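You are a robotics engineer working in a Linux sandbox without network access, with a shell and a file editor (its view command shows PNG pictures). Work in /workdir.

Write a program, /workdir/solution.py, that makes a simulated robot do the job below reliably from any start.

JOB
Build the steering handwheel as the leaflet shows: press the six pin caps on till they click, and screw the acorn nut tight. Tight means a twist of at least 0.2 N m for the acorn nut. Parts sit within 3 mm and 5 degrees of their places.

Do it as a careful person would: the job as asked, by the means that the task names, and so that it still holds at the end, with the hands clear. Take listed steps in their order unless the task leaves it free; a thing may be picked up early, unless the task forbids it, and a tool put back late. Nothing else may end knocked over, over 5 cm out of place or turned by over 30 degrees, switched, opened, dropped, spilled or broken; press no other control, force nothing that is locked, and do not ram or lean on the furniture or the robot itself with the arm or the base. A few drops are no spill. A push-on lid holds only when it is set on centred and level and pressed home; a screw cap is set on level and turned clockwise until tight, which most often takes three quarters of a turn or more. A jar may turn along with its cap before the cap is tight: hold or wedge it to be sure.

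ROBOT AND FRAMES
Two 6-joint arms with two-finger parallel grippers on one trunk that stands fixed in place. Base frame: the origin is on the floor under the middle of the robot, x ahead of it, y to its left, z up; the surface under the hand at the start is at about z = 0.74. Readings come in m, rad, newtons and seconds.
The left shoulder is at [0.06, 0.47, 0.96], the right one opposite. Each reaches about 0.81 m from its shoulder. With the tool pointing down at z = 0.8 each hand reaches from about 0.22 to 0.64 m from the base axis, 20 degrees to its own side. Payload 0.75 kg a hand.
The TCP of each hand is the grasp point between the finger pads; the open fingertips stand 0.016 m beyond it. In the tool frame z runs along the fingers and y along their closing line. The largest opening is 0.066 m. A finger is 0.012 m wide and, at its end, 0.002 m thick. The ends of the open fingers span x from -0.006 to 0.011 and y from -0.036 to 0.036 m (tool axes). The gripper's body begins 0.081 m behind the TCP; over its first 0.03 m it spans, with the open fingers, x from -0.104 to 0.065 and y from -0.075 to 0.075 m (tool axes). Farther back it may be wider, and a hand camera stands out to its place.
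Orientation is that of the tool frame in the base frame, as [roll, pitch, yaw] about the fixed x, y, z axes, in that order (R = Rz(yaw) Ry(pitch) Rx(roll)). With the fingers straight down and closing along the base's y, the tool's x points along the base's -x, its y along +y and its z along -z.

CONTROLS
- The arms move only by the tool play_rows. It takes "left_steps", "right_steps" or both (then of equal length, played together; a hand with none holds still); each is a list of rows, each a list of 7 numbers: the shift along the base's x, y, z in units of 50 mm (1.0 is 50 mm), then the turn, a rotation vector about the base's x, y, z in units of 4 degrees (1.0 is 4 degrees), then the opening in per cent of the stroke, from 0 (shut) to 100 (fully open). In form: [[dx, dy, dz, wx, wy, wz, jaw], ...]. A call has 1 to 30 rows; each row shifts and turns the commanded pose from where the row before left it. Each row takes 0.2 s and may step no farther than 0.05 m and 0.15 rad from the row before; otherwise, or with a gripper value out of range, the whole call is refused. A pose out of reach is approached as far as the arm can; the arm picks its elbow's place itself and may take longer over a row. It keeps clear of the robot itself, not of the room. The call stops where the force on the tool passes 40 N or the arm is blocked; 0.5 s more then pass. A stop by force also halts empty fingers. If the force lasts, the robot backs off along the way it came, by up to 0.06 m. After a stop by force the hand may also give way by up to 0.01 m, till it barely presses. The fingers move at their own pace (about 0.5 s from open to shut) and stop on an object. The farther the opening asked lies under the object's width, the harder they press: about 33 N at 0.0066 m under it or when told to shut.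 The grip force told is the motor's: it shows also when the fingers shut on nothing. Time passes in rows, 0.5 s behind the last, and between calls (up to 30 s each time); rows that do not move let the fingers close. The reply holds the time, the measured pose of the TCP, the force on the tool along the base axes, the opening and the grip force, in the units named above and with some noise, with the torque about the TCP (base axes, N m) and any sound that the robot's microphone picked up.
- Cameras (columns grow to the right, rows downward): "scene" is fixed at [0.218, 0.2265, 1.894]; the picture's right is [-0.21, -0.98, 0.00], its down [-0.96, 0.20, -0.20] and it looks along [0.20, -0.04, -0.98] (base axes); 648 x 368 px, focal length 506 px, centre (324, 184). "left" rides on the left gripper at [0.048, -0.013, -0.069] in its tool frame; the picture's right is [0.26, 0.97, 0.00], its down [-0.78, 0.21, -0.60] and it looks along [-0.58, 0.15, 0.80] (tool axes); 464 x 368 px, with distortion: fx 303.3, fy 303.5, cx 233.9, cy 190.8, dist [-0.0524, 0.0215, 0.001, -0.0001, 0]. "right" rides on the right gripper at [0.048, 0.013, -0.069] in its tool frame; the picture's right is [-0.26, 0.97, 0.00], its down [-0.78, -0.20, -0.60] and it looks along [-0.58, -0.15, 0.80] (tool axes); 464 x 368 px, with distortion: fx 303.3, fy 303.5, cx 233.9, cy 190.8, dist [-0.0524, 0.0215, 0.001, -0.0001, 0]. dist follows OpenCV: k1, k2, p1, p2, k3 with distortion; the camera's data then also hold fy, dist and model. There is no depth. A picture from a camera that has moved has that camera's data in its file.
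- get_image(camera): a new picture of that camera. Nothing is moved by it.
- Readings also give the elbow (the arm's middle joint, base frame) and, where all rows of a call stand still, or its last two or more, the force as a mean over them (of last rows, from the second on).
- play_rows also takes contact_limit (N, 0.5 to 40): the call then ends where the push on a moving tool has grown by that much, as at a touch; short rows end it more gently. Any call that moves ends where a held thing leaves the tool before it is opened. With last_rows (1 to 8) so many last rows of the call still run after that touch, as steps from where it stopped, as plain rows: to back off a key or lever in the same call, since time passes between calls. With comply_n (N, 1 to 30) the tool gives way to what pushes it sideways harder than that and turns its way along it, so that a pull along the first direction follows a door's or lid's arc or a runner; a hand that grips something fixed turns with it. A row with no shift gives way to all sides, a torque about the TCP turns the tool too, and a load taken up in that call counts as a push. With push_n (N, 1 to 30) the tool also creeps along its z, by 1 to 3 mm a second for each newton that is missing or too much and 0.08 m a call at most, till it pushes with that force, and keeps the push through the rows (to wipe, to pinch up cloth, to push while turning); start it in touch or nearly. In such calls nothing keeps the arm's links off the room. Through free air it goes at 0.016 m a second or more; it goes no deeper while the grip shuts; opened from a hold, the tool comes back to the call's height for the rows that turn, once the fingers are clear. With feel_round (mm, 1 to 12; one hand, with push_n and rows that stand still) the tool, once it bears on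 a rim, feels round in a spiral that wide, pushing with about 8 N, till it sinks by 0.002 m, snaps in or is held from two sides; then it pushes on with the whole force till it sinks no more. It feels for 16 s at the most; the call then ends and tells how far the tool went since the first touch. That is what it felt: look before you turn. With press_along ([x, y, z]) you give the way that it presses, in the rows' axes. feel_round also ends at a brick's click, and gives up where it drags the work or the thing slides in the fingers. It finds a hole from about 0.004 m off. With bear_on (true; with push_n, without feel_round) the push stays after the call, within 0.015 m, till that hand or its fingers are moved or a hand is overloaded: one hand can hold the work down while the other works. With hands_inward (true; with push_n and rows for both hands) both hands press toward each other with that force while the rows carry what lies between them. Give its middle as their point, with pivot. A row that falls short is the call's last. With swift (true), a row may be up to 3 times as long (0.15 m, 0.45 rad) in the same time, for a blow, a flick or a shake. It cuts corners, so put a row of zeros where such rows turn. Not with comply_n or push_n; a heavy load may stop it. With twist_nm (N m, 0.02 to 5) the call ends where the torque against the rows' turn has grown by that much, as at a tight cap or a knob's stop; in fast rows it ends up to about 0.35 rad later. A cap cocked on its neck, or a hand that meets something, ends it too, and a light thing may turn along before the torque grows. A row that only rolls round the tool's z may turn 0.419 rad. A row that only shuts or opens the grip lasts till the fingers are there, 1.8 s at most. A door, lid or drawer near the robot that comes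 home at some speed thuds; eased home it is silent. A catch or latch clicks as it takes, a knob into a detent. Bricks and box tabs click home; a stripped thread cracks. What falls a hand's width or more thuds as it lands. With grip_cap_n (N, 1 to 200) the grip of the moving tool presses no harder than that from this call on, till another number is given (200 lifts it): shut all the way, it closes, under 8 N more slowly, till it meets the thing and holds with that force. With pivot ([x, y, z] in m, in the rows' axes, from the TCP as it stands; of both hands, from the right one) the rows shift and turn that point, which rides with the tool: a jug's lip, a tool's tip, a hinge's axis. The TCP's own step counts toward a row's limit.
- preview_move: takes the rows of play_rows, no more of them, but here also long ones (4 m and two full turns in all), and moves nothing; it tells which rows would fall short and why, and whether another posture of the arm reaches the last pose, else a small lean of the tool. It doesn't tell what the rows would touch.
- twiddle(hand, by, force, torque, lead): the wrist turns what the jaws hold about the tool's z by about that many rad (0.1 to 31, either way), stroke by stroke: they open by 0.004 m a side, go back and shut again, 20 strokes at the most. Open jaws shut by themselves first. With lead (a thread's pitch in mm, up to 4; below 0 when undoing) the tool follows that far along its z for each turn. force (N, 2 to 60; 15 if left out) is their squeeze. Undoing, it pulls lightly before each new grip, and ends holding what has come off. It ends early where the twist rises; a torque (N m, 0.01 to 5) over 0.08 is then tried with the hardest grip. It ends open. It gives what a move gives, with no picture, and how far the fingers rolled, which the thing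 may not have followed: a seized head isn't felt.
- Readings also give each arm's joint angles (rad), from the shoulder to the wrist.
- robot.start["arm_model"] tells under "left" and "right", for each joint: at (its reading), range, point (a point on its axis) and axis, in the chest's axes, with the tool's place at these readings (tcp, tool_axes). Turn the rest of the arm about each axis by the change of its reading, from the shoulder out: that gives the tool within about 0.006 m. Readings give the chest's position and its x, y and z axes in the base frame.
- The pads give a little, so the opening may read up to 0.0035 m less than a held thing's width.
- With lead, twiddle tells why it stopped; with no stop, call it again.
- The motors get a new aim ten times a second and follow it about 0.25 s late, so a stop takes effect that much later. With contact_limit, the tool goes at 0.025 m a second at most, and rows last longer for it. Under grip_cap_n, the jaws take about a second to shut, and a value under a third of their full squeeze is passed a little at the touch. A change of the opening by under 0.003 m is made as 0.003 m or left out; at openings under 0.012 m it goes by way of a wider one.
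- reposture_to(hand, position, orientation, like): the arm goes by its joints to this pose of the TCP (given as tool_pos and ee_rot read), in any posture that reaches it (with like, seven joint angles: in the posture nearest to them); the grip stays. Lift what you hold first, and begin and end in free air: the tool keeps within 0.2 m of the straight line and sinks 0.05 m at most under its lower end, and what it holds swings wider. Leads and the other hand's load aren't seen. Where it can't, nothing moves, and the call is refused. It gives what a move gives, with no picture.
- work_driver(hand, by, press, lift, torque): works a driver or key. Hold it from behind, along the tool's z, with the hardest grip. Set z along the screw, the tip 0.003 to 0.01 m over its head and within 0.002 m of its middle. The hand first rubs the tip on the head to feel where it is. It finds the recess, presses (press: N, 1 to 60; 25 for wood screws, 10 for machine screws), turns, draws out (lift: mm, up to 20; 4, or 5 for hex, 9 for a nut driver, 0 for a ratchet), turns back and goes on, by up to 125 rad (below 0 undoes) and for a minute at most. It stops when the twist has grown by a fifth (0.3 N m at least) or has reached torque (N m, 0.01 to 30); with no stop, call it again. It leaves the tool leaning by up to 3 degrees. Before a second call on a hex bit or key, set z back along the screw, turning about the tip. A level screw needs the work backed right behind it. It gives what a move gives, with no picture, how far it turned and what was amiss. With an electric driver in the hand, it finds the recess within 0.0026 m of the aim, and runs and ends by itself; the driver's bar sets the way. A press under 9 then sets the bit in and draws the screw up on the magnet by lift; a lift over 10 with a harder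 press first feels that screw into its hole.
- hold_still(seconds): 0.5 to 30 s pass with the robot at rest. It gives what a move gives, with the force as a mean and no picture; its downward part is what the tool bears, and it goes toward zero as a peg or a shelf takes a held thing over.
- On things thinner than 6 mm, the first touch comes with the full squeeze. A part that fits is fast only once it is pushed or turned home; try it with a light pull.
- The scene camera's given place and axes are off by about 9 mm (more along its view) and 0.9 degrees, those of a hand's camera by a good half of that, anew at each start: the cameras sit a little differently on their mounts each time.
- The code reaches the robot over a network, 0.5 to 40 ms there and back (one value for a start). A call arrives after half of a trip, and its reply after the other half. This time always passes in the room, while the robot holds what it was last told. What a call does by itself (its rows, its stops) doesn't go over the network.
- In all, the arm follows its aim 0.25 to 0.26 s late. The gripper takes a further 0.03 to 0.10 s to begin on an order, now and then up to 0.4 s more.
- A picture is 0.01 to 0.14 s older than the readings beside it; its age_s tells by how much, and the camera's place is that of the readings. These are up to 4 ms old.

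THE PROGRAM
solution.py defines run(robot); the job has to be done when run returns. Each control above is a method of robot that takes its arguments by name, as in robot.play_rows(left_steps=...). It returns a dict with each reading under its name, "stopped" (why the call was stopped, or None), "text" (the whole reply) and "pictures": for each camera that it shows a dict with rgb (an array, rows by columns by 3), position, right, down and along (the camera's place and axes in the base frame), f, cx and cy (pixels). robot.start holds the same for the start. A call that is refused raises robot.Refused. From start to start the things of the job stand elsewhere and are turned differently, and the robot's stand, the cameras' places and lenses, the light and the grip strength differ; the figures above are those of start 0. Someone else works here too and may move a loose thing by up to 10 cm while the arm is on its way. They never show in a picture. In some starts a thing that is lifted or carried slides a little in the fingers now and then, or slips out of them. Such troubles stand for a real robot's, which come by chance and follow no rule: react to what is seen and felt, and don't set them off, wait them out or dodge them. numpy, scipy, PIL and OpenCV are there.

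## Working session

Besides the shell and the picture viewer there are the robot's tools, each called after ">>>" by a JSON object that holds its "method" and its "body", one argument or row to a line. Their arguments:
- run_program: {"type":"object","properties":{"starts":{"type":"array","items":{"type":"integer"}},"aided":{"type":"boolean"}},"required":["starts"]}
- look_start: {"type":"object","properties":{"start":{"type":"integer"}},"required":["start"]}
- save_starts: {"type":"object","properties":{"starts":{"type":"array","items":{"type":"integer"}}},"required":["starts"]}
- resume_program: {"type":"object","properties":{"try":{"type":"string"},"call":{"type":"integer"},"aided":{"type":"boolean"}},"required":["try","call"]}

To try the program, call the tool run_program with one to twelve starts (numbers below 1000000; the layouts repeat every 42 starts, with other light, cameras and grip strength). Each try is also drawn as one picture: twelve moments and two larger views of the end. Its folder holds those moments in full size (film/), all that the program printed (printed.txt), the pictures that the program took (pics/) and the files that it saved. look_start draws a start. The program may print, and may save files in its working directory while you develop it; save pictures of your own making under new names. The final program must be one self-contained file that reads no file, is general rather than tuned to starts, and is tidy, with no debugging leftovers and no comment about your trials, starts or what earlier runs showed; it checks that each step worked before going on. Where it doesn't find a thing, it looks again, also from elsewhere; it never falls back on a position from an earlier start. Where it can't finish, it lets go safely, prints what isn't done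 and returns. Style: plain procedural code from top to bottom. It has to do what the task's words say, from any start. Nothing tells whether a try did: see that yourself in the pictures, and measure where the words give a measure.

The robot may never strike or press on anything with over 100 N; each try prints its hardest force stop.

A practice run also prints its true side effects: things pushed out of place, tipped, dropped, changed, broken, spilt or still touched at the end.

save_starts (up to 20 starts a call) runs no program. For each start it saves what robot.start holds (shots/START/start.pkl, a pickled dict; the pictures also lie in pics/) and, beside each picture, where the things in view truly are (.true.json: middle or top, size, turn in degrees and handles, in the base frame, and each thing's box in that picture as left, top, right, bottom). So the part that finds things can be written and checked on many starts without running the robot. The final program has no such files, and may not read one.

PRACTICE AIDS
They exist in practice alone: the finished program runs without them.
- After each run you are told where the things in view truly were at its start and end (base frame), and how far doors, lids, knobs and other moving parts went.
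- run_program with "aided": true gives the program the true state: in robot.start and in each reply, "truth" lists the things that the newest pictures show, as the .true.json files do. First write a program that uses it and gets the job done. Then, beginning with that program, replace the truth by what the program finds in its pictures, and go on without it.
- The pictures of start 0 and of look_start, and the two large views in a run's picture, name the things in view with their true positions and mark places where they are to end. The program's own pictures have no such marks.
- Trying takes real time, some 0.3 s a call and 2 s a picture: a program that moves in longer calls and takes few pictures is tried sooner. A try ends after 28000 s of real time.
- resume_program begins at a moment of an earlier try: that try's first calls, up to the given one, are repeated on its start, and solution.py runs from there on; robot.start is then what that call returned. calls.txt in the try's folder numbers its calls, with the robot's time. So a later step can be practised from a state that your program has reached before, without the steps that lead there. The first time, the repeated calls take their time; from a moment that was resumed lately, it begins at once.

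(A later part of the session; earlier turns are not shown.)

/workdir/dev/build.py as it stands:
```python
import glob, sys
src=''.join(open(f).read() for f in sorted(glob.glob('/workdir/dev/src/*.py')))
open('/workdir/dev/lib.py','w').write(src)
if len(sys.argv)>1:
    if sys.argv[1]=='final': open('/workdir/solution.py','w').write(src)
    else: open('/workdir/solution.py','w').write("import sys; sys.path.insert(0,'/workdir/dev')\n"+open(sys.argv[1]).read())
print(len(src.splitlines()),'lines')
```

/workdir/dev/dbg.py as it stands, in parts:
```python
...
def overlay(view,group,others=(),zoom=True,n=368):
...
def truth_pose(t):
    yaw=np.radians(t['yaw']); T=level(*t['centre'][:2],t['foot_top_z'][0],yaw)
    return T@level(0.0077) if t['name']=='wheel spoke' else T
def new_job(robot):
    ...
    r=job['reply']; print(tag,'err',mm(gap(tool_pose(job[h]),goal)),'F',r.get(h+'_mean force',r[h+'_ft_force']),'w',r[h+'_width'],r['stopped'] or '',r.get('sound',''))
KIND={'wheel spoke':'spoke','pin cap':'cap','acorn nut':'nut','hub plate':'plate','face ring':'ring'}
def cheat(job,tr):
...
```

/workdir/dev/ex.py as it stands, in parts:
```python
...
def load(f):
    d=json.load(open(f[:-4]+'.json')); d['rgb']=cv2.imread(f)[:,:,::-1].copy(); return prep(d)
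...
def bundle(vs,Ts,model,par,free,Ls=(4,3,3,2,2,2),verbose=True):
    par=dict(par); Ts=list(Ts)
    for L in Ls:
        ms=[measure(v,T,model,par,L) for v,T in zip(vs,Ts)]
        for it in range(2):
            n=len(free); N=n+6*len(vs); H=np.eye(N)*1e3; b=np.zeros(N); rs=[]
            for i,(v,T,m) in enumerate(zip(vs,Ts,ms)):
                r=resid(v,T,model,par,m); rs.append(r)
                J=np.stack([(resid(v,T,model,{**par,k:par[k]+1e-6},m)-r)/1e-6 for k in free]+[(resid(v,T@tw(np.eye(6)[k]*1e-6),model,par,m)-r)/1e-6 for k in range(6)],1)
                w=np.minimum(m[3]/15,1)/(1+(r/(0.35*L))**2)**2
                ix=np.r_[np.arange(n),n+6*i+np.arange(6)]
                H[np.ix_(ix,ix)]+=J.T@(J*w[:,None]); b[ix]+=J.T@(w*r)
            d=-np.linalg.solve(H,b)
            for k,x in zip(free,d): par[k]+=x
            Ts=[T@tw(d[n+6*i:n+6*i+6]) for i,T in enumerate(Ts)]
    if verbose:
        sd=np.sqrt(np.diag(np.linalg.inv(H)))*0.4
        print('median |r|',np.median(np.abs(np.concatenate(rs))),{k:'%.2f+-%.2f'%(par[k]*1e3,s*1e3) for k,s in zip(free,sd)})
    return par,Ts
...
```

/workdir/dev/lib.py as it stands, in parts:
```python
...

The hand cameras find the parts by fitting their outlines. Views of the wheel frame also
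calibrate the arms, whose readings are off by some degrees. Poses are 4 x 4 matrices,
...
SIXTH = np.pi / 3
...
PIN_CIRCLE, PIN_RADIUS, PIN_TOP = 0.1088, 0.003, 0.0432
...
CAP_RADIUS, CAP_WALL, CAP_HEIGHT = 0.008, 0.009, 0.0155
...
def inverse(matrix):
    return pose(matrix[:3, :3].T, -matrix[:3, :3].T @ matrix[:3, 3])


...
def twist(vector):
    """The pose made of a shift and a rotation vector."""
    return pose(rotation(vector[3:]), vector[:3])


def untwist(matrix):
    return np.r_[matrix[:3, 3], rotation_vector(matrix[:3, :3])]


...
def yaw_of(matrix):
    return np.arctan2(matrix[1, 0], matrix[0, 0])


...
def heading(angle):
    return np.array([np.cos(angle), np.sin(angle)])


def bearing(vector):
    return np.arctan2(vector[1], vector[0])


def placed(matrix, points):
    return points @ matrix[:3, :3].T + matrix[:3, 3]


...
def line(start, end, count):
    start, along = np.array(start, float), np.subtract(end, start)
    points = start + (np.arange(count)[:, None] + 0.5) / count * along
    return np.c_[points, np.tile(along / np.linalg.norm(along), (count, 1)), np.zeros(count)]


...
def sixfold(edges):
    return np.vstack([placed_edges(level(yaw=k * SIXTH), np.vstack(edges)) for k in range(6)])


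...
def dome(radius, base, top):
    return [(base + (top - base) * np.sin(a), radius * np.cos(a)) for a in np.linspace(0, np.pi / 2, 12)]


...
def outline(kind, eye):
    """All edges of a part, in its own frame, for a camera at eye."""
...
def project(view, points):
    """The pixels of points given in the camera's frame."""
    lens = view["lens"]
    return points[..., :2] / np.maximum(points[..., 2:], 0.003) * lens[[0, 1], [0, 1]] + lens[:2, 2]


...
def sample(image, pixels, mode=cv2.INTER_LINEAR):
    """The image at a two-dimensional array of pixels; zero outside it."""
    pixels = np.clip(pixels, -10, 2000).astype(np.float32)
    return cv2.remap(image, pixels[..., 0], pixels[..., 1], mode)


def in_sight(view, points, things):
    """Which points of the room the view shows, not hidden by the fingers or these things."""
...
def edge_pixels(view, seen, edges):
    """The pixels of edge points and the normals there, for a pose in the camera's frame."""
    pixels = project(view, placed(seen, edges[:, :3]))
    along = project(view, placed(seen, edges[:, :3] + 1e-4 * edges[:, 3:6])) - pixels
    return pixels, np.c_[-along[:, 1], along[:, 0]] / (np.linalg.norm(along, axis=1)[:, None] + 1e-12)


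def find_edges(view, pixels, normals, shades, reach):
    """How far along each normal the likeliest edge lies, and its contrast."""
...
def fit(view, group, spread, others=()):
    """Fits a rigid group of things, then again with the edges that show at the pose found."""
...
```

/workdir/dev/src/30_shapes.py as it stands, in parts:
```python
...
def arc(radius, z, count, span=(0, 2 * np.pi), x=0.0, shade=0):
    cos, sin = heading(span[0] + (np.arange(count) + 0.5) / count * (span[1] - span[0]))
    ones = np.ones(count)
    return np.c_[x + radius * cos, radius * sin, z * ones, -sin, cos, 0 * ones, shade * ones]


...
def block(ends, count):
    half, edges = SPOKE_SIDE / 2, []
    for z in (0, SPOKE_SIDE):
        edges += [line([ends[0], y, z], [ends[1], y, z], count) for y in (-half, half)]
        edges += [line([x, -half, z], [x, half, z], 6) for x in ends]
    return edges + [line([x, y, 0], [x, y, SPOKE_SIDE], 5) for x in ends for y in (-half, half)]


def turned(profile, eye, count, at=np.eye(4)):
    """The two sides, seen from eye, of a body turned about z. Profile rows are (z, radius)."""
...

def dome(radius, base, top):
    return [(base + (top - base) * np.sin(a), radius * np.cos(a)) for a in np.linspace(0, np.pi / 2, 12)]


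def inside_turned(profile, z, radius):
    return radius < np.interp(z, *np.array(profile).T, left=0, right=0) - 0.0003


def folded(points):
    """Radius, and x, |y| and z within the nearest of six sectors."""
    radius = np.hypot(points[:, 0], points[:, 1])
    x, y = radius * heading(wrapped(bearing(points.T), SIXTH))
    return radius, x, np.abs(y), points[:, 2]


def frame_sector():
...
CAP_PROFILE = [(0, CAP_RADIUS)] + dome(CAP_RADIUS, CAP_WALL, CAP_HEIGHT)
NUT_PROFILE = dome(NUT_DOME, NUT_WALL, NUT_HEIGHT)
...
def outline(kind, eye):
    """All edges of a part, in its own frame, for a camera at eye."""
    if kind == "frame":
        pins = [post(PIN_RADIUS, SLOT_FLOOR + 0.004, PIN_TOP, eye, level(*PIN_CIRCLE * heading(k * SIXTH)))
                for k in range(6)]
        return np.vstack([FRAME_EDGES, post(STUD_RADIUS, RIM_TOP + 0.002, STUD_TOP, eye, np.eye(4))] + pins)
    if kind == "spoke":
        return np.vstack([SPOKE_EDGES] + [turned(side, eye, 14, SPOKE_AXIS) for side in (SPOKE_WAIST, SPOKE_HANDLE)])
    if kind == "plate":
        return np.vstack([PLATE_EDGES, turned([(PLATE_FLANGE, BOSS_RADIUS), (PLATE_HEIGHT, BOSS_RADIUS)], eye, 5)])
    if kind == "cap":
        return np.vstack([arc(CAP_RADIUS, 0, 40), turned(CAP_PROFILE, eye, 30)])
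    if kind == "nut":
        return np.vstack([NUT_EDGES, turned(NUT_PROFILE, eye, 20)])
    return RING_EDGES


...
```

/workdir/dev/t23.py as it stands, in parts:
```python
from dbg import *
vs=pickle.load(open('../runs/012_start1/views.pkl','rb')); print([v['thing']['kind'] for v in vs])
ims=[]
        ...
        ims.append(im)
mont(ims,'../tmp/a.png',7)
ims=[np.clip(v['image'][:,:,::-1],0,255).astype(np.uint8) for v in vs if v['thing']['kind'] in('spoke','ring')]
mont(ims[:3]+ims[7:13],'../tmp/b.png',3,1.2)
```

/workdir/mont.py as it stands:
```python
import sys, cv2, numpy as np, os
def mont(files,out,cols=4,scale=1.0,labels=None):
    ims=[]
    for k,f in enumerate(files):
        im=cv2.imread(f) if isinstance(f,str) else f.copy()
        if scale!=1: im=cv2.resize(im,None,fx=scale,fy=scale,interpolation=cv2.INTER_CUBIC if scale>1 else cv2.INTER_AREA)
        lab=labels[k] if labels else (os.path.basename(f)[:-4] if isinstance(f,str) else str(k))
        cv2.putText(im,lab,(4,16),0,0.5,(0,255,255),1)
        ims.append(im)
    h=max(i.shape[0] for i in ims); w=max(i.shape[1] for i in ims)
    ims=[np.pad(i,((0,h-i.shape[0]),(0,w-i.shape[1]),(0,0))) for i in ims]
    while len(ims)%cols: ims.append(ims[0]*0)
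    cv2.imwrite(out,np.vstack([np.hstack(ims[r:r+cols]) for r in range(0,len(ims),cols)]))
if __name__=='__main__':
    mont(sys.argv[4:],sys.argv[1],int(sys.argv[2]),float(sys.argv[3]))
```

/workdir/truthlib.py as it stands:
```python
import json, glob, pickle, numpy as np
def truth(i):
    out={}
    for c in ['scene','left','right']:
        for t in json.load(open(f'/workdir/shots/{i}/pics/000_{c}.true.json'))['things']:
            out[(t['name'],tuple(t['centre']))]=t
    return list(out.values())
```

View /workdir/tmp/a.png

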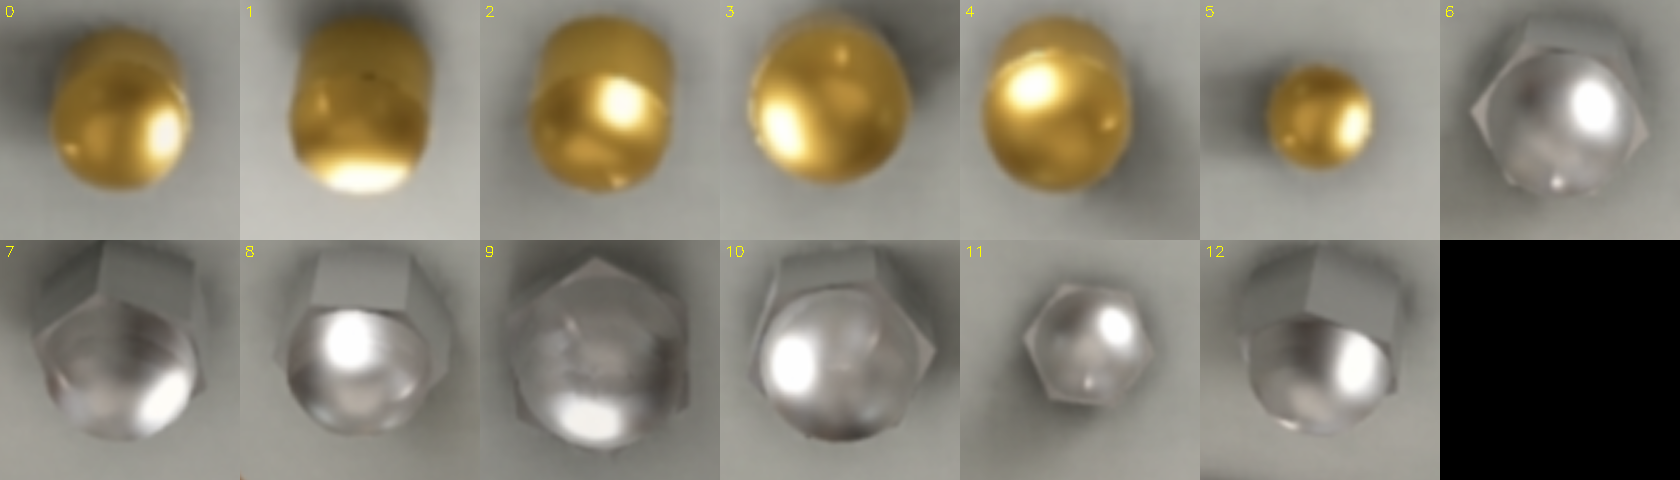

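View /workdir/tmp/b.png

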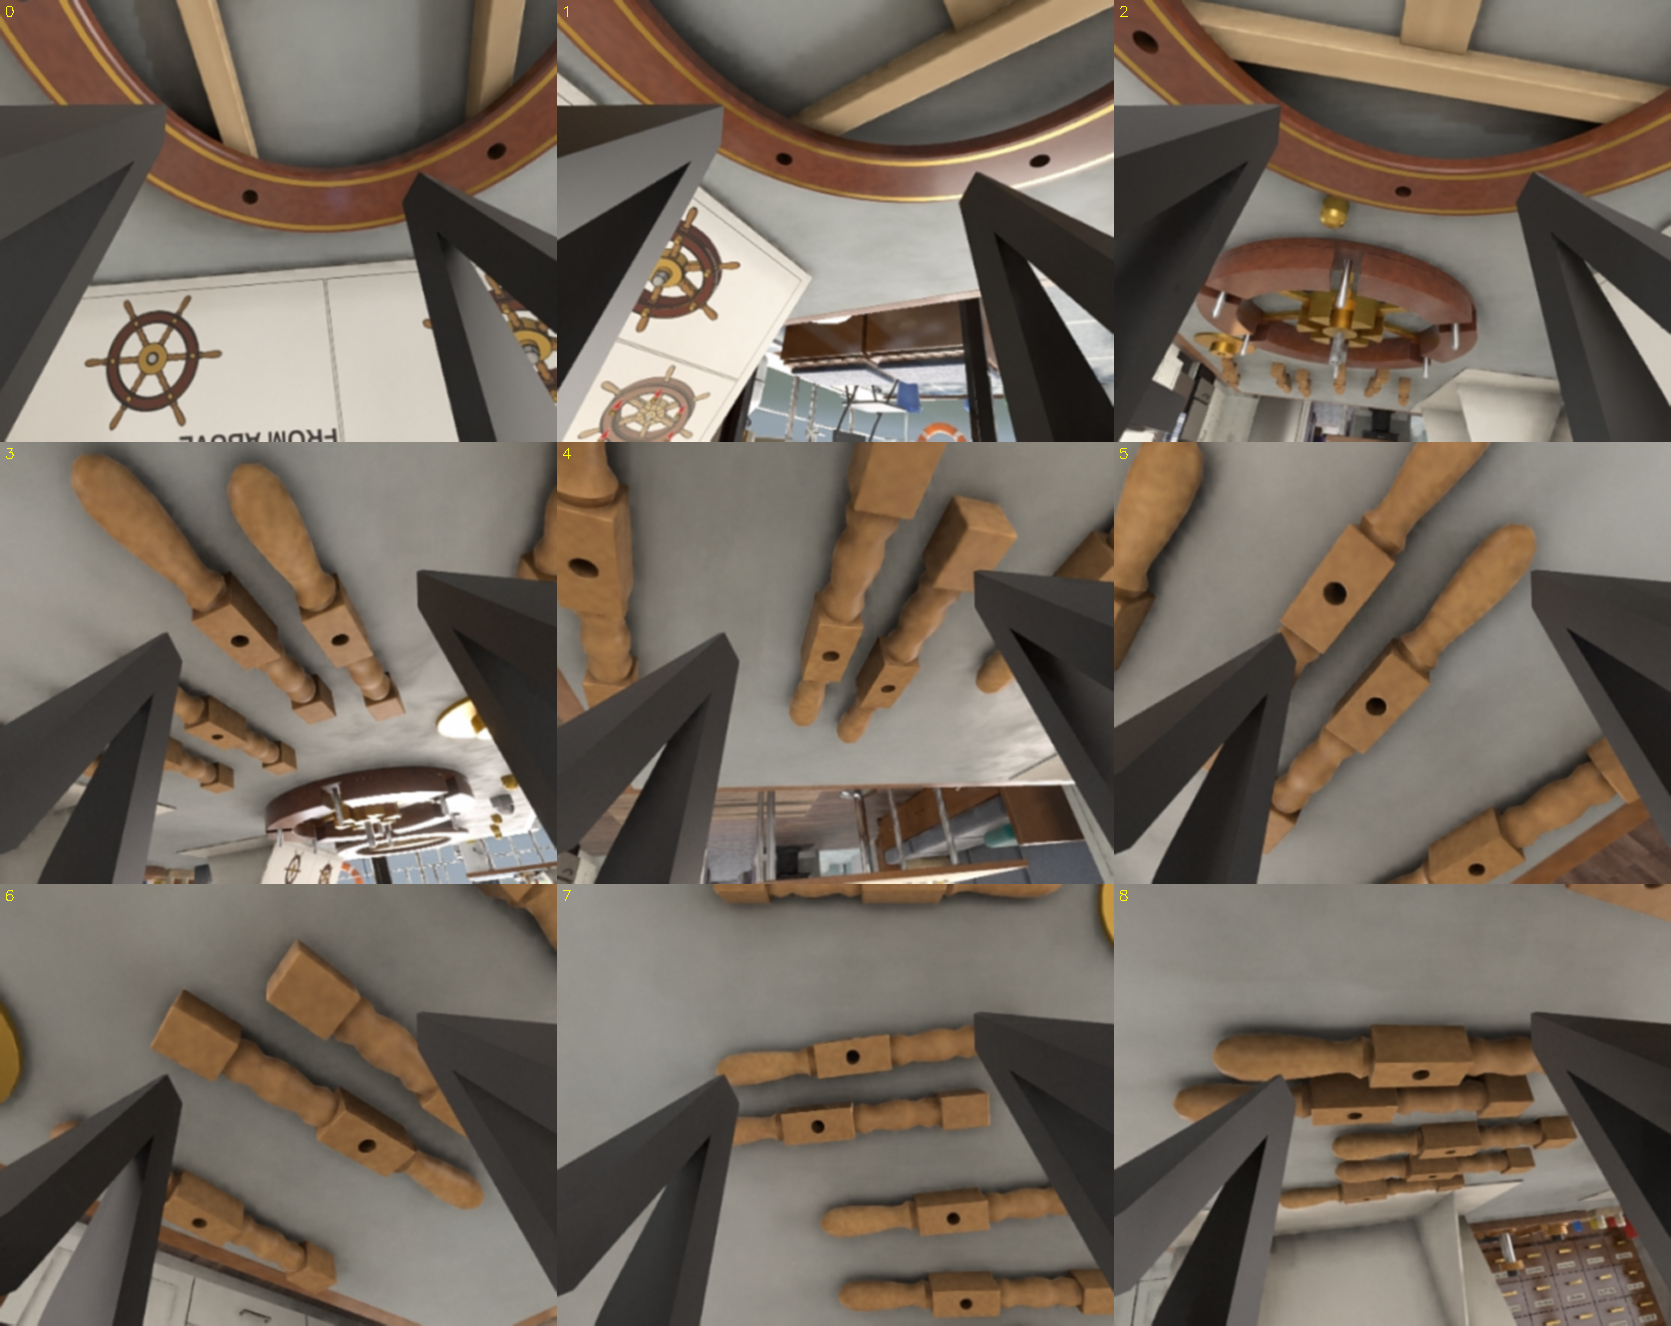

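```bash
cd /workdir/dev; cat > t24.py <<'E'
from dbg import *
import dbg
vs=pickle.load(open('../runs/012_start1/views.pkl','rb'))
job=pickle.load(open('../runs/012_start1/job.pkl','rb'))
def bundle(items,setp,par,free,kind,reaches=(4,3,3,2,2,2),spread=(.002,.002,.001,.004,.004,.02)):
    """items: list of (view, pose); one pose per item with weak prior"""
    par=dict(par); P=[p for _,p in items]; P0=list(P); spread=np.array(spread)
    for L in reaches:
        setp(par); ms=[]
        for (v,_),T in zip(items,P):
            eye=placed(inverse(T),v['pose'][:3,3]); e=lib.outline(kind,eye); ok=in_sight(v,placed(T,e[:,:3]),[{'kind':kind,'pose':T}])
            px,n=edge_pixels(v,inverse(v['pose'])@T,e[ok]); off,c=find_edges(v,px,n,e[ok,6],L); ms.append((eye,ok,(px*n).sum(1)+off,n,c))
        def res(i,T):
            eye,ok,w,n,c=ms[i]; e=lib.outline(kind,eye)
            if len(e)!=len(ok): return None
            return (project(items[i][0],placed(inverse(items[i][0]['pose'])@T,e[ok,:3]))*n).sum(1)-w
        n=len(free); N=n+6*len(items); H=np.eye(N)*1e5; b=np.zeros(N); R=[res(i,P[i]) for i in range(len(items))]; Js=[[] for _ in items]
        for k in free:
            setp({**par,k:par[k]+1e-7})
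            for i in range(len(items)):
                r=res(i,P[i]); Js[i].append(0*R[i] if r is None else (r-R[i])/1e-7)
        setp(par)
        for i in range(len(items)):
            J=np.stack(Js[i]+[(res(i,P[i]@twist(np.eye(6)[k]*1e-7))-R[i])/1e-7 for k in range(6)],1); w=np.clip(ms[i][4]/15-.2,0,1)/(1+(R[i]/(.35*L))**2)**2/.25
            ix=np.r_[np.arange(n),n+6*i+np.arange(6)]; H[np.ix_(ix,ix)]+=J.T@(J*w[:,None]); b[ix]+=J.T@(w*R[i])
            H[ix[n:],ix[n:]]+=spread**-2; b[ix[n:]]+=untwist(inverse(P0[i])@P[i])/spread**2
        d=-np.linalg.solve(H,b)
        for k,x in zip(free,d): par[k]+=x
        P=[T@twist(d[n+6*i:n+6*i+6]) for i,T in enumerate(P)]
    setp(par); sd=np.sqrt(np.diag(np.linalg.inv(H))); r=np.concatenate(R)
    print(kind,'share',np.mean(np.abs(r)<.8),{k:'%.2f+-%.2f'%(par[k]*1e3,s*1e3) for k,s in zip(free,sd)})
    return par,P
def items(kind,all=False):
    out=[]
    for v in vs:
        if v['thing']['kind']!=kind: continue
        for th in ([t for t in job['things'] if t['kind']==kind] if all else [v['thing']]):
            if np.linalg.norm(th['pose'][:3,3]-v['pose'][:3,3])>.22: continue
            r=fit(v,[th],(.005,.005,.0005,.003,.003,.04 if kind in('nut','spoke','ring') else 0))
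            if r['matched']>30: out.append((v,r['pose']))
    return out
if __name__=='__main__':
    ims=[]
    def setcap(p): lib.CAP_RADIUS=p['r']; lib.CAP_PROFILE=[(0,p['r'])]+dome(p['r'],p['w'],p['h'])
    it=items('cap'); p,P=bundle(it,setcap,dict(r=.008,w=.009,h=.0155),['r','w','h'],'cap',spread=(.002,.002,.0005,.002,.002,1e-4)); ims+=[overlay(v,[{'kind':'cap','pose':T}],n=240) for (v,_),T in zip(it,P)]
    def setnut(p):
        e=p['f']/3**.5; lib.NUT_PROFILE=dome(p['d'],p['w'],p['h']); lib.NUT_FLAT=p['f']; lib.NUT_WALL=p['w']
        lib.NUT_EDGES=sixfold([line([p['f'],-e,z],[p['f'],e,z],6) for z in (0,p['w'])]+[line([p['f'],e,0],[p['f'],e,p['w']],6)])
    it=items('nut'); p,P=bundle(it,setnut,dict(f=.013,w=.014,d=.0125,h=.026),['f','w','d','h'],'nut',spread=(.002,.002,.0005,.002,.002,.1)); ims+=[overlay(v,[{'kind':'nut','pose':T}],n=240) for (v,_),T in zip(it,P)]
    print([round(np.degrees(yaw_of(T))) for T in P])
    mont(ims,'../tmp/a.png',7)
    # orthos
    ims=[]
    for v,T in items('spoke',True):
        eye=placed(inverse(T),v['pose'][:3,3])
        if abs(eye[0])>.06 or len(ims)>2: continue
        u=np.cross(eye*[0,1,1]-[0,0,.0088],[1,0,0]); u/=np.linalg.norm(u)
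        X,Y=np.meshgrid(np.arange(-.1,.08,.000125),np.arange(-.015,.015,.000125)); pts=X[...,None]*[1,0,0]+Y[...,None]*u+[0,0,.0088]
        im=sample(v['image'],project(v,placed(inverse(v['pose'])@T,pts)),cv2.INTER_CUBIC)[:,:,::-1].clip(0,255).astype(np.uint8).copy()
        for x in range(0,1440,80): cv2.line(im,(x,225),(x,240),(255,255,255)); cv2.putText(im,str(x//8-100),(x+2,236),0,.4,(255,255,255))
        ims.append(im)
    for v,T in items('ring')[:2]:
        eye=placed(inverse(T),v['pose'][:3,3]); c=placed(inverse(T)@v['pose'],np.array([0,-.02,.15])); a0=bearing(c)
        A,Rr=np.meshgrid(a0+np.linspace(-.8,.8,1440),np.arange(.088,.128,.04/240)); pts=np.dstack([Rr*np.cos(A),Rr*np.sin(A),0*A+.008])
        im=sample(v['image'],project(v,placed(inverse(v['pose'])@T,pts)),cv2.INTER_CUBIC)[:,:,::-1].clip(0,255).astype(np.uint8).copy()
        for y in range(12,240,30): cv2.line(im,(700,y),(720,y),(255,255,255)); cv2.putText(im,str(88+y//6),(722,y+4),0,.4,(255,255,255))
        ims.append(im)
    mont(ims,'../tmp/b.png',1)
E
python t24.py
```

```text
cap share 0.8422535211267606 {'r': '7.85+-0.03', 'w': '8.71+-0.37', 'h': '16.35+-0.27'}
nut share 0.7840136054421769 {'f': '12.99+-0.03', 'w': '14.27+-0.13', 'd': '12.33+-0.05', 'h': '26.58+-0.20'}
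[-111, -112, -111, -111, -111, -111, -111]
```

View /workdir/tmp/a.png

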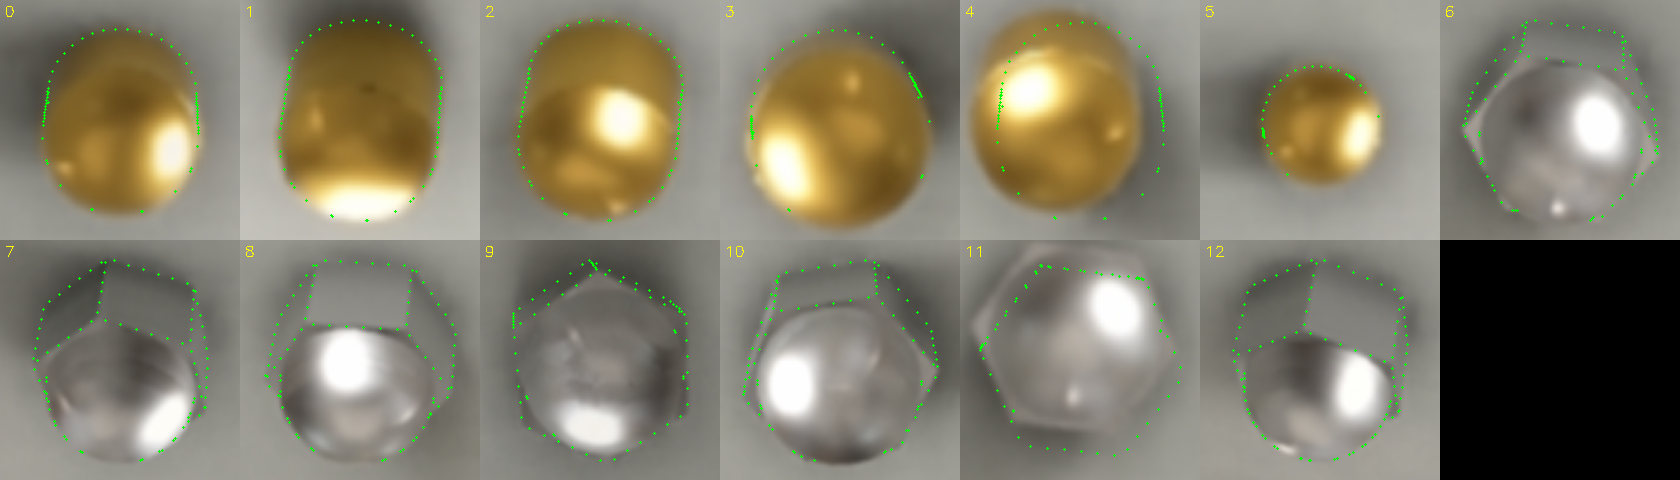

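View /workdir/tmp/b.png

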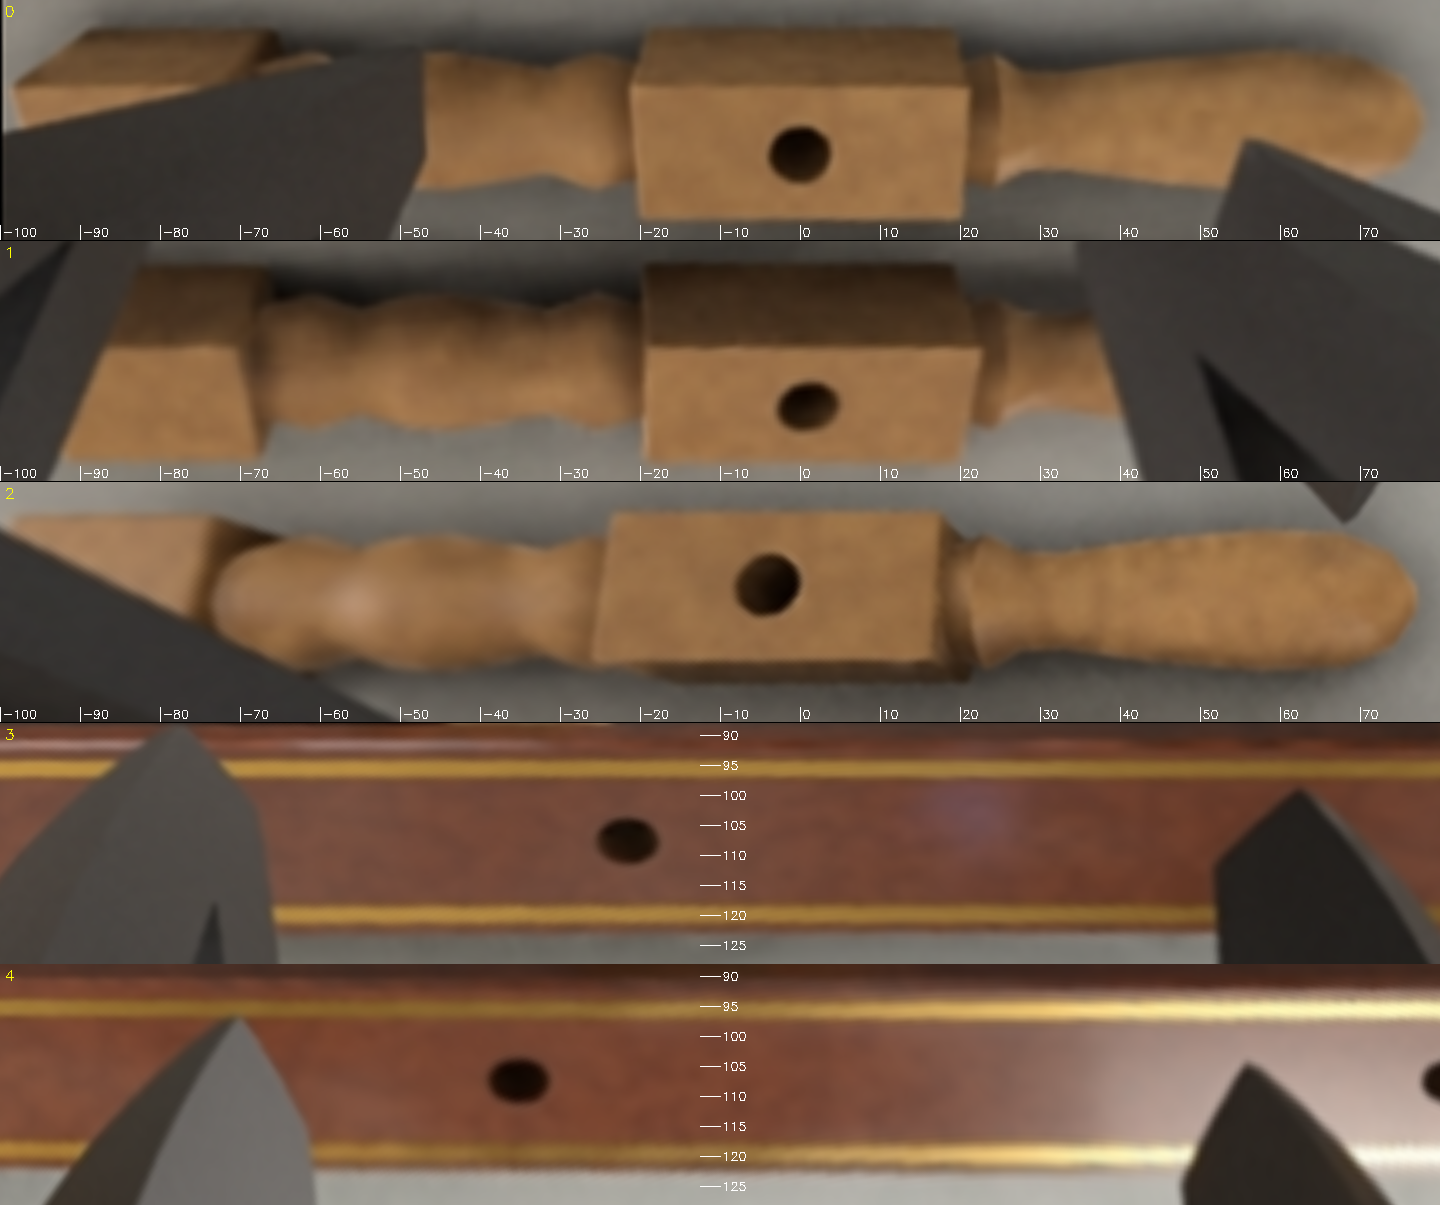

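```bash
cd /workdir/dev; cat > t25.py <<'E'
from dbg import *
from truthlib import truth as TR
ims=[]; S=210
def P(p): return (int(140-p[1]*S),int(175-p[0]*S))
for i in range(42):
    im=np.full((165,280,3),255,np.uint8); T=TR(i)
    for sy in(-.47,.47): cv2.circle(im,P((.06,sy)),int(.57*S),(200,200,255))
    for t in T:
        c=np.array(t['centre']); n=t['name']
        if n=='wheel frame': cv2.circle(im,P(c),int(.125*S),(0,0,160),2); cv2.circle(im,P(c),int(.185*S),(180,180,180)); F=c
        elif n=='face ring': cv2.circle(im,P(c),int(.125*S),(0,100,255),1)
        elif n=='wheel spoke': d=.083*heading(np.radians(t['yaw'])); cv2.line(im,P(c[:2]-d),P(c[:2]+d),(0,100,150),3); cv2.circle(im,P(c[:2]+d*.1),2,(0,0,0),-1)
        elif n=='pin cap': cv2.circle(im,P(c),2,(0,160,0),-1)
        elif n=='acorn nut': cv2.circle(im,P(c),3,(255,0,0),-1)
        elif n=='hub plate': cv2.circle(im,P(c),8,(0,200,220),-1)
    cv2.line(im,P((F[0]-.25,-.7)),P((F[0]-.25,.7)),(0,0,0)); cv2.rectangle(im,(0,0),(279,164),(0,0,0)); cv2.putText(im,str(i),(3,14),0,.5,(0,0,0))
    ims.append(im)
mont(ims,'../tmp/a.png',6,labels=['']*42)
d=np.array([[np.hypot(t['centre'][0]-.06,t['centre'][1]+.47)] for i in range(42) for t in TR(i) if t['name']=='wheel spoke']); print(len(d),np.percentile(d,[5,50,75,90,95,100]))
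E
python t25.py
```

```text
252 [0.26 0.45 0.51 0.58 0.6  0.65]
```

View /workdir/tmp/a.png

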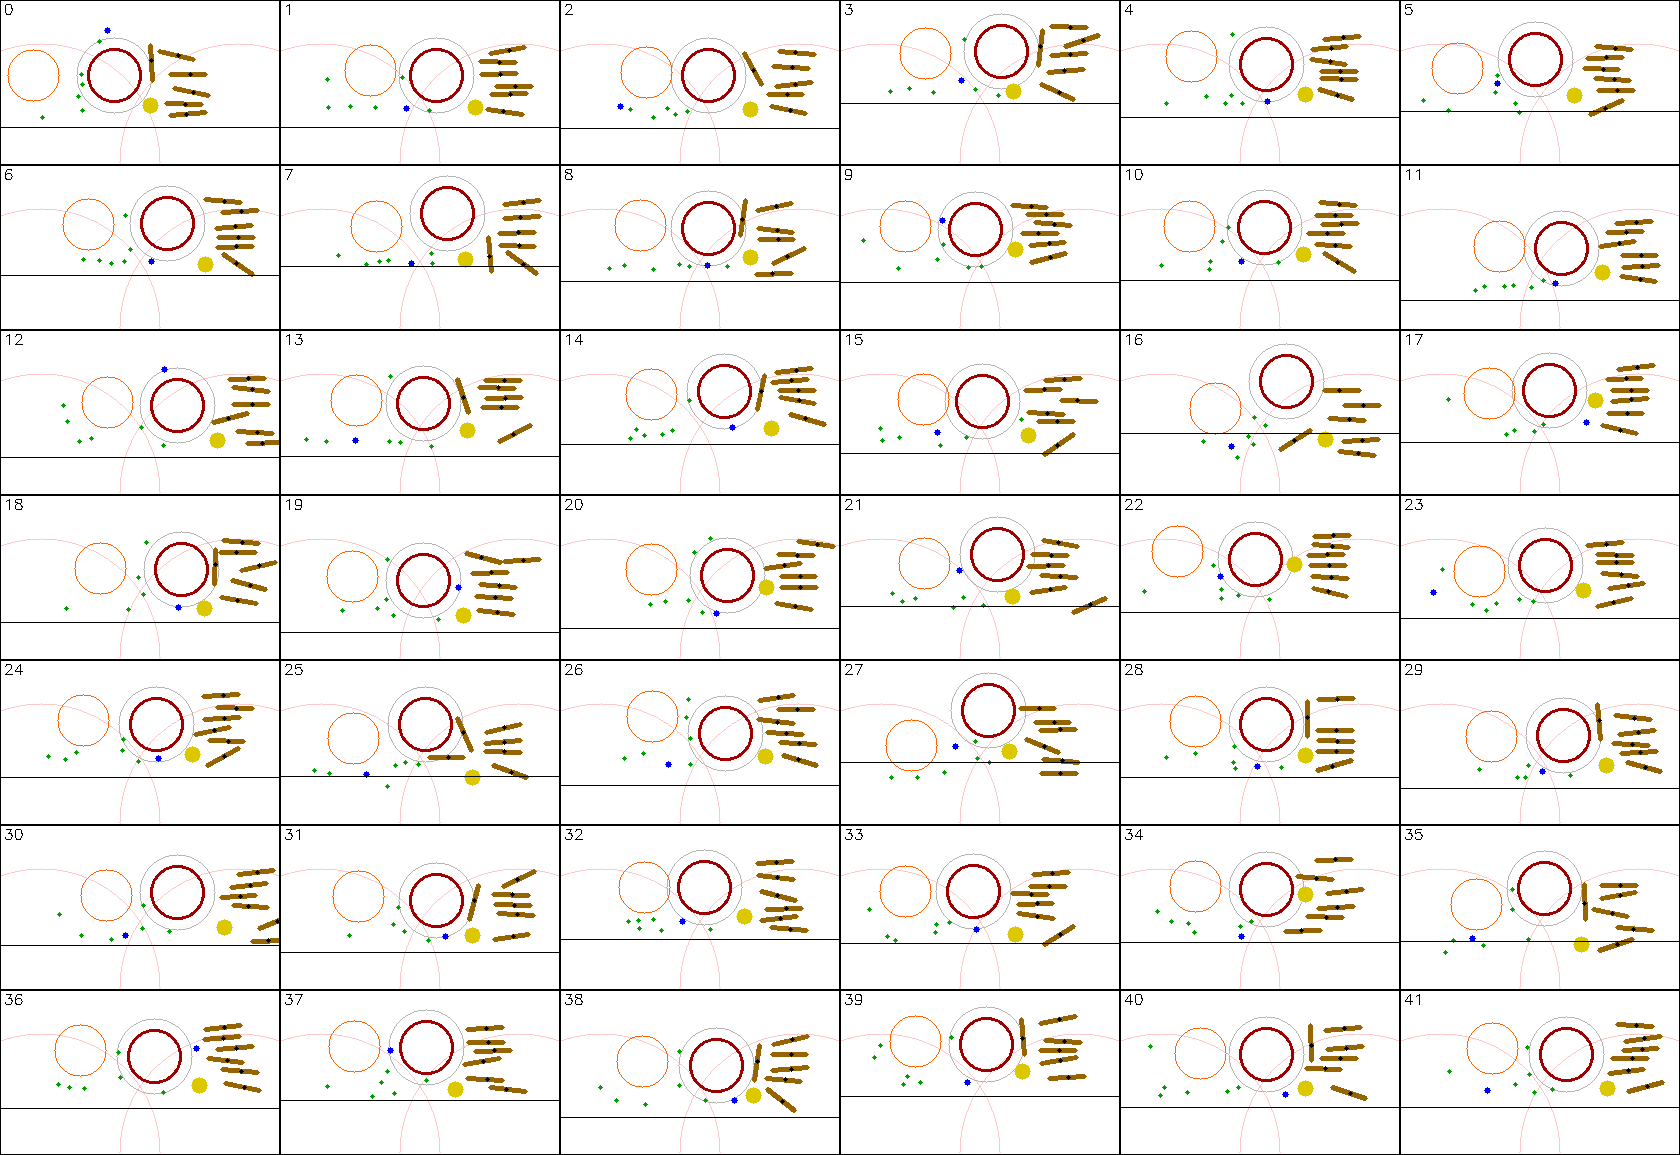

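```bash
cd /workdir/dev
python - <<'E'
import re
p='src/30_shapes.py'; s=open(p).read()
s=s.replace('''def dome(radius, base, top):
    return [(base + (top - base) * np.sin(a), radius * np.cos(a)) for a in np.linspace(0, np.pi / 2, 12)]
''','''def dome(radius, base, top):
    return [(base + (top - base) * np.sin(a), radius * np.cos(a)) for a in np.linspace(0, np.pi / 2, 24)]


def rounded(profile, eye, count):
    """The curved parts of the outline, seen from eye, of a convex body turned about z."""
    z, radius = np.array(profile).T
    sight = ([0, 0, z.mean()] - eye) / np.linalg.norm([0, 0, z.mean()] - eye)
    side = np.r_[heading(bearing(sight) + np.pi / 2), 0]
    normals = heading((np.arange(count) + 0.5) * 2 * np.pi / count).T @ [side, np.cross(sight, side)]
    flat = np.hypot(normals[:, :1], normals[:, 1:2])
    outermost = np.argmax(flat * radius + normals[:, 2:] * z, axis=1)
    points = np.c_[normals[:, :2] / flat * radius[outermost, None], z[outermost]]
    return np.c_[points, np.cross(normals, sight), np.zeros(count)]
''')
s=s.replace('''        return np.vstack([arc(CAP_RADIUS, 0, 40), turned(CAP_PROFILE, eye, 30)])''','''        return np.vstack([rounded(CAP_PROFILE, eye, 48), turned(CAP_PROFILE[:2], eye, 6)])''')
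s=s.replace("turned(NUT_PROFILE, eye, 20)","rounded(NUT_PROFILE, eye, 40)")
open(p,'w').write(s)
E
python build.py; cat > t26.py <<'E'
from t24 import *
def setcap(p): lib.CAP_RADIUS=p['r']; lib.CAP_PROFILE=[(0,p['r'])]+dome(p['r'],p['w'],p['h'])
it=items('cap'); it=it[:4]+it[5:]; p,P=bundle(it,setcap,dict(r=.008,w=.009,h=.0155),['r','w','h'],'cap',spread=(.002,.002,.0005,.002,.002,1e-4)); ims=[overlay(v,[{'kind':'cap','pose':T}],n=240) for (v,_),T in zip(it,P)]
def setnut(p):
    e=p['f']/3**.5; lib.NUT_PROFILE=dome(p['d'],p['w'],p['h']); lib.NUT_FLAT=p['f']; lib.NUT_WALL=p['w']
    lib.NUT_EDGES=sixfold([line([p['f'],-e,z],[p['f'],e,z],6) for z in (0,p['w'])]+[line([p['f'],e,0],[p['f'],e,p['w']],6)])
it=items('nut'); p,P=bundle(it,setnut,dict(f=.013,w=.014,d=.0125,h=.026),['f','w','d','h'],'nut',spread=(.002,.002,.0005,.002,.002,.1)); ims+=[overlay(v,[{'kind':'nut','pose':T}],n=240) for (v,_),T in zip(it,P)]
WX=[-.067,-.061,-.055,-.047,-.040,-.032,-.0255,-.0193]; HX=[.0193,.024,.027,.032,.045,.058,.068,.073,.0758]
par={**{'w%d'%i:r/1e3 for i,r in enumerate([7,8.3,6.7,8.3,7.8,6.6,8.3,7])},**{'h%d'%i:r/1e3 for i,r in enumerate([7,8,6.6,6,7.6,8.6,7.8,5.5,1])},'f0':-.0912,'f1':-.067,'b':.0193,'hole':.00355,'s':.0176}
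def setsp(p):
    lib.SPOKE_WAIST=[(x,p['w%d'%i]) for i,x in enumerate(WX)]; lib.SPOKE_HANDLE=[(x,p['h%d'%i]) for i,x in enumerate(HX)]; lib.SPOKE_SIDE=p['s']
    lib.SPOKE_EDGES=np.vstack(block((p['f0'],p['f1']),8)+block((-p['b'],p['b']),12)+[arc(p['hole'],p['s'],20,shade=1)])
setsp(par); it=items('spoke',True); print(len(it)); p,P=bundle(it,setsp,par,[k for k in par if k!='h8'],'spoke'); ims2=[overlay(v,[{'kind':'spoke','pose':T}],n=420) for (v,_),T in list(zip(it,P))[:4]]
def setring(p):
    lib.RING_EDGES=sixfold([arc(p['i0'],p['z0'],14,(0,SIXTH)),arc(p['o0'],p['z0'],14,(0,SIXTH)),arc(p['i'],p['z'],14,(0,SIXTH)),arc(p['o'],p['z'],14,(0,SIXTH))]+[arc(p[k],.008,14,(0,SIXTH),shade=s) for k,s in zip('abcd',(1,-1,1,-1))]+[arc(p['hole'],.008,16,x=PIN_CIRCLE,shade=1)])
par=dict(i0=.0923,o0=.125,z0=0.,i=.0926,o=.1246,z=.0078,a=.0953,b=.098,c=.1198,d=.1225,hole=.00355); setring(par)
it=items('ring'); print(len(it)); p,P=bundle(it,setring,par,['i0','o0','i','o','a','b','c','d','hole'],'ring'); ims2+=[overlay(v,[{'kind':'ring','pose':T}],n=420) for (v,_),T in list(zip(it,P))[:4]]
mont(ims,'../tmp/a.png',7); mont(ims2,'../tmp/b.png',4)
E
python t26.py
```

```text
957 lines
cap share 0.93 {'r': '7.78+-0.03', 'w': '9.29+-0.33', 'h': '16.17+-0.25'}
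nut share 0.8059299191374663 {'f': '13.02+-0.03', 'w': '14.25+-0.12', 'd': '12.36+-0.03', 'h': '26.54+-0.17'}
17
spoke share 0.9268590004063388 {'w0': '6.95+-0.12', 'w1': '8.43+-0.07', 'w2': '6.76+-0.06', 'w3': '8.53+-0.06', 'w4': '8.10+-0.06', 'w5': '6.51+-0.06', 'w6': '8.42+-0.07', 'w7': '7.08+-0.13', 'h0': '7.07+-0.19', 'h1': '8.40+-0.18', 'h2': '6.34+-0.12', 'h3': '5.94+-0.06', 'h4': '7.76+-0.05', 'h5': '8.79+-0.06', 'h6': '8.30+-0.08', 'h7': '6.24+-0.10', 'f0': '-90.99+-0.13', 'f1': '-66.78+-0.09', 'b': '19.50+-0.03', 'hole': '3.58+-0.02', 's': '17.77+-0.03'}
6
ring share 0.9389162561576355 {'i0': '93.10+-0.13', 'o0': '125.00+-3.16', 'i': '91.69+-0.05', 'o': '124.48+-0.06', 'a': '95.18+-0.04', 'b': '97.81+-0.04', 'c': '119.74+-0.05', 'd': '122.38+-0.06', 'hole': '3.69+-0.02'}
```

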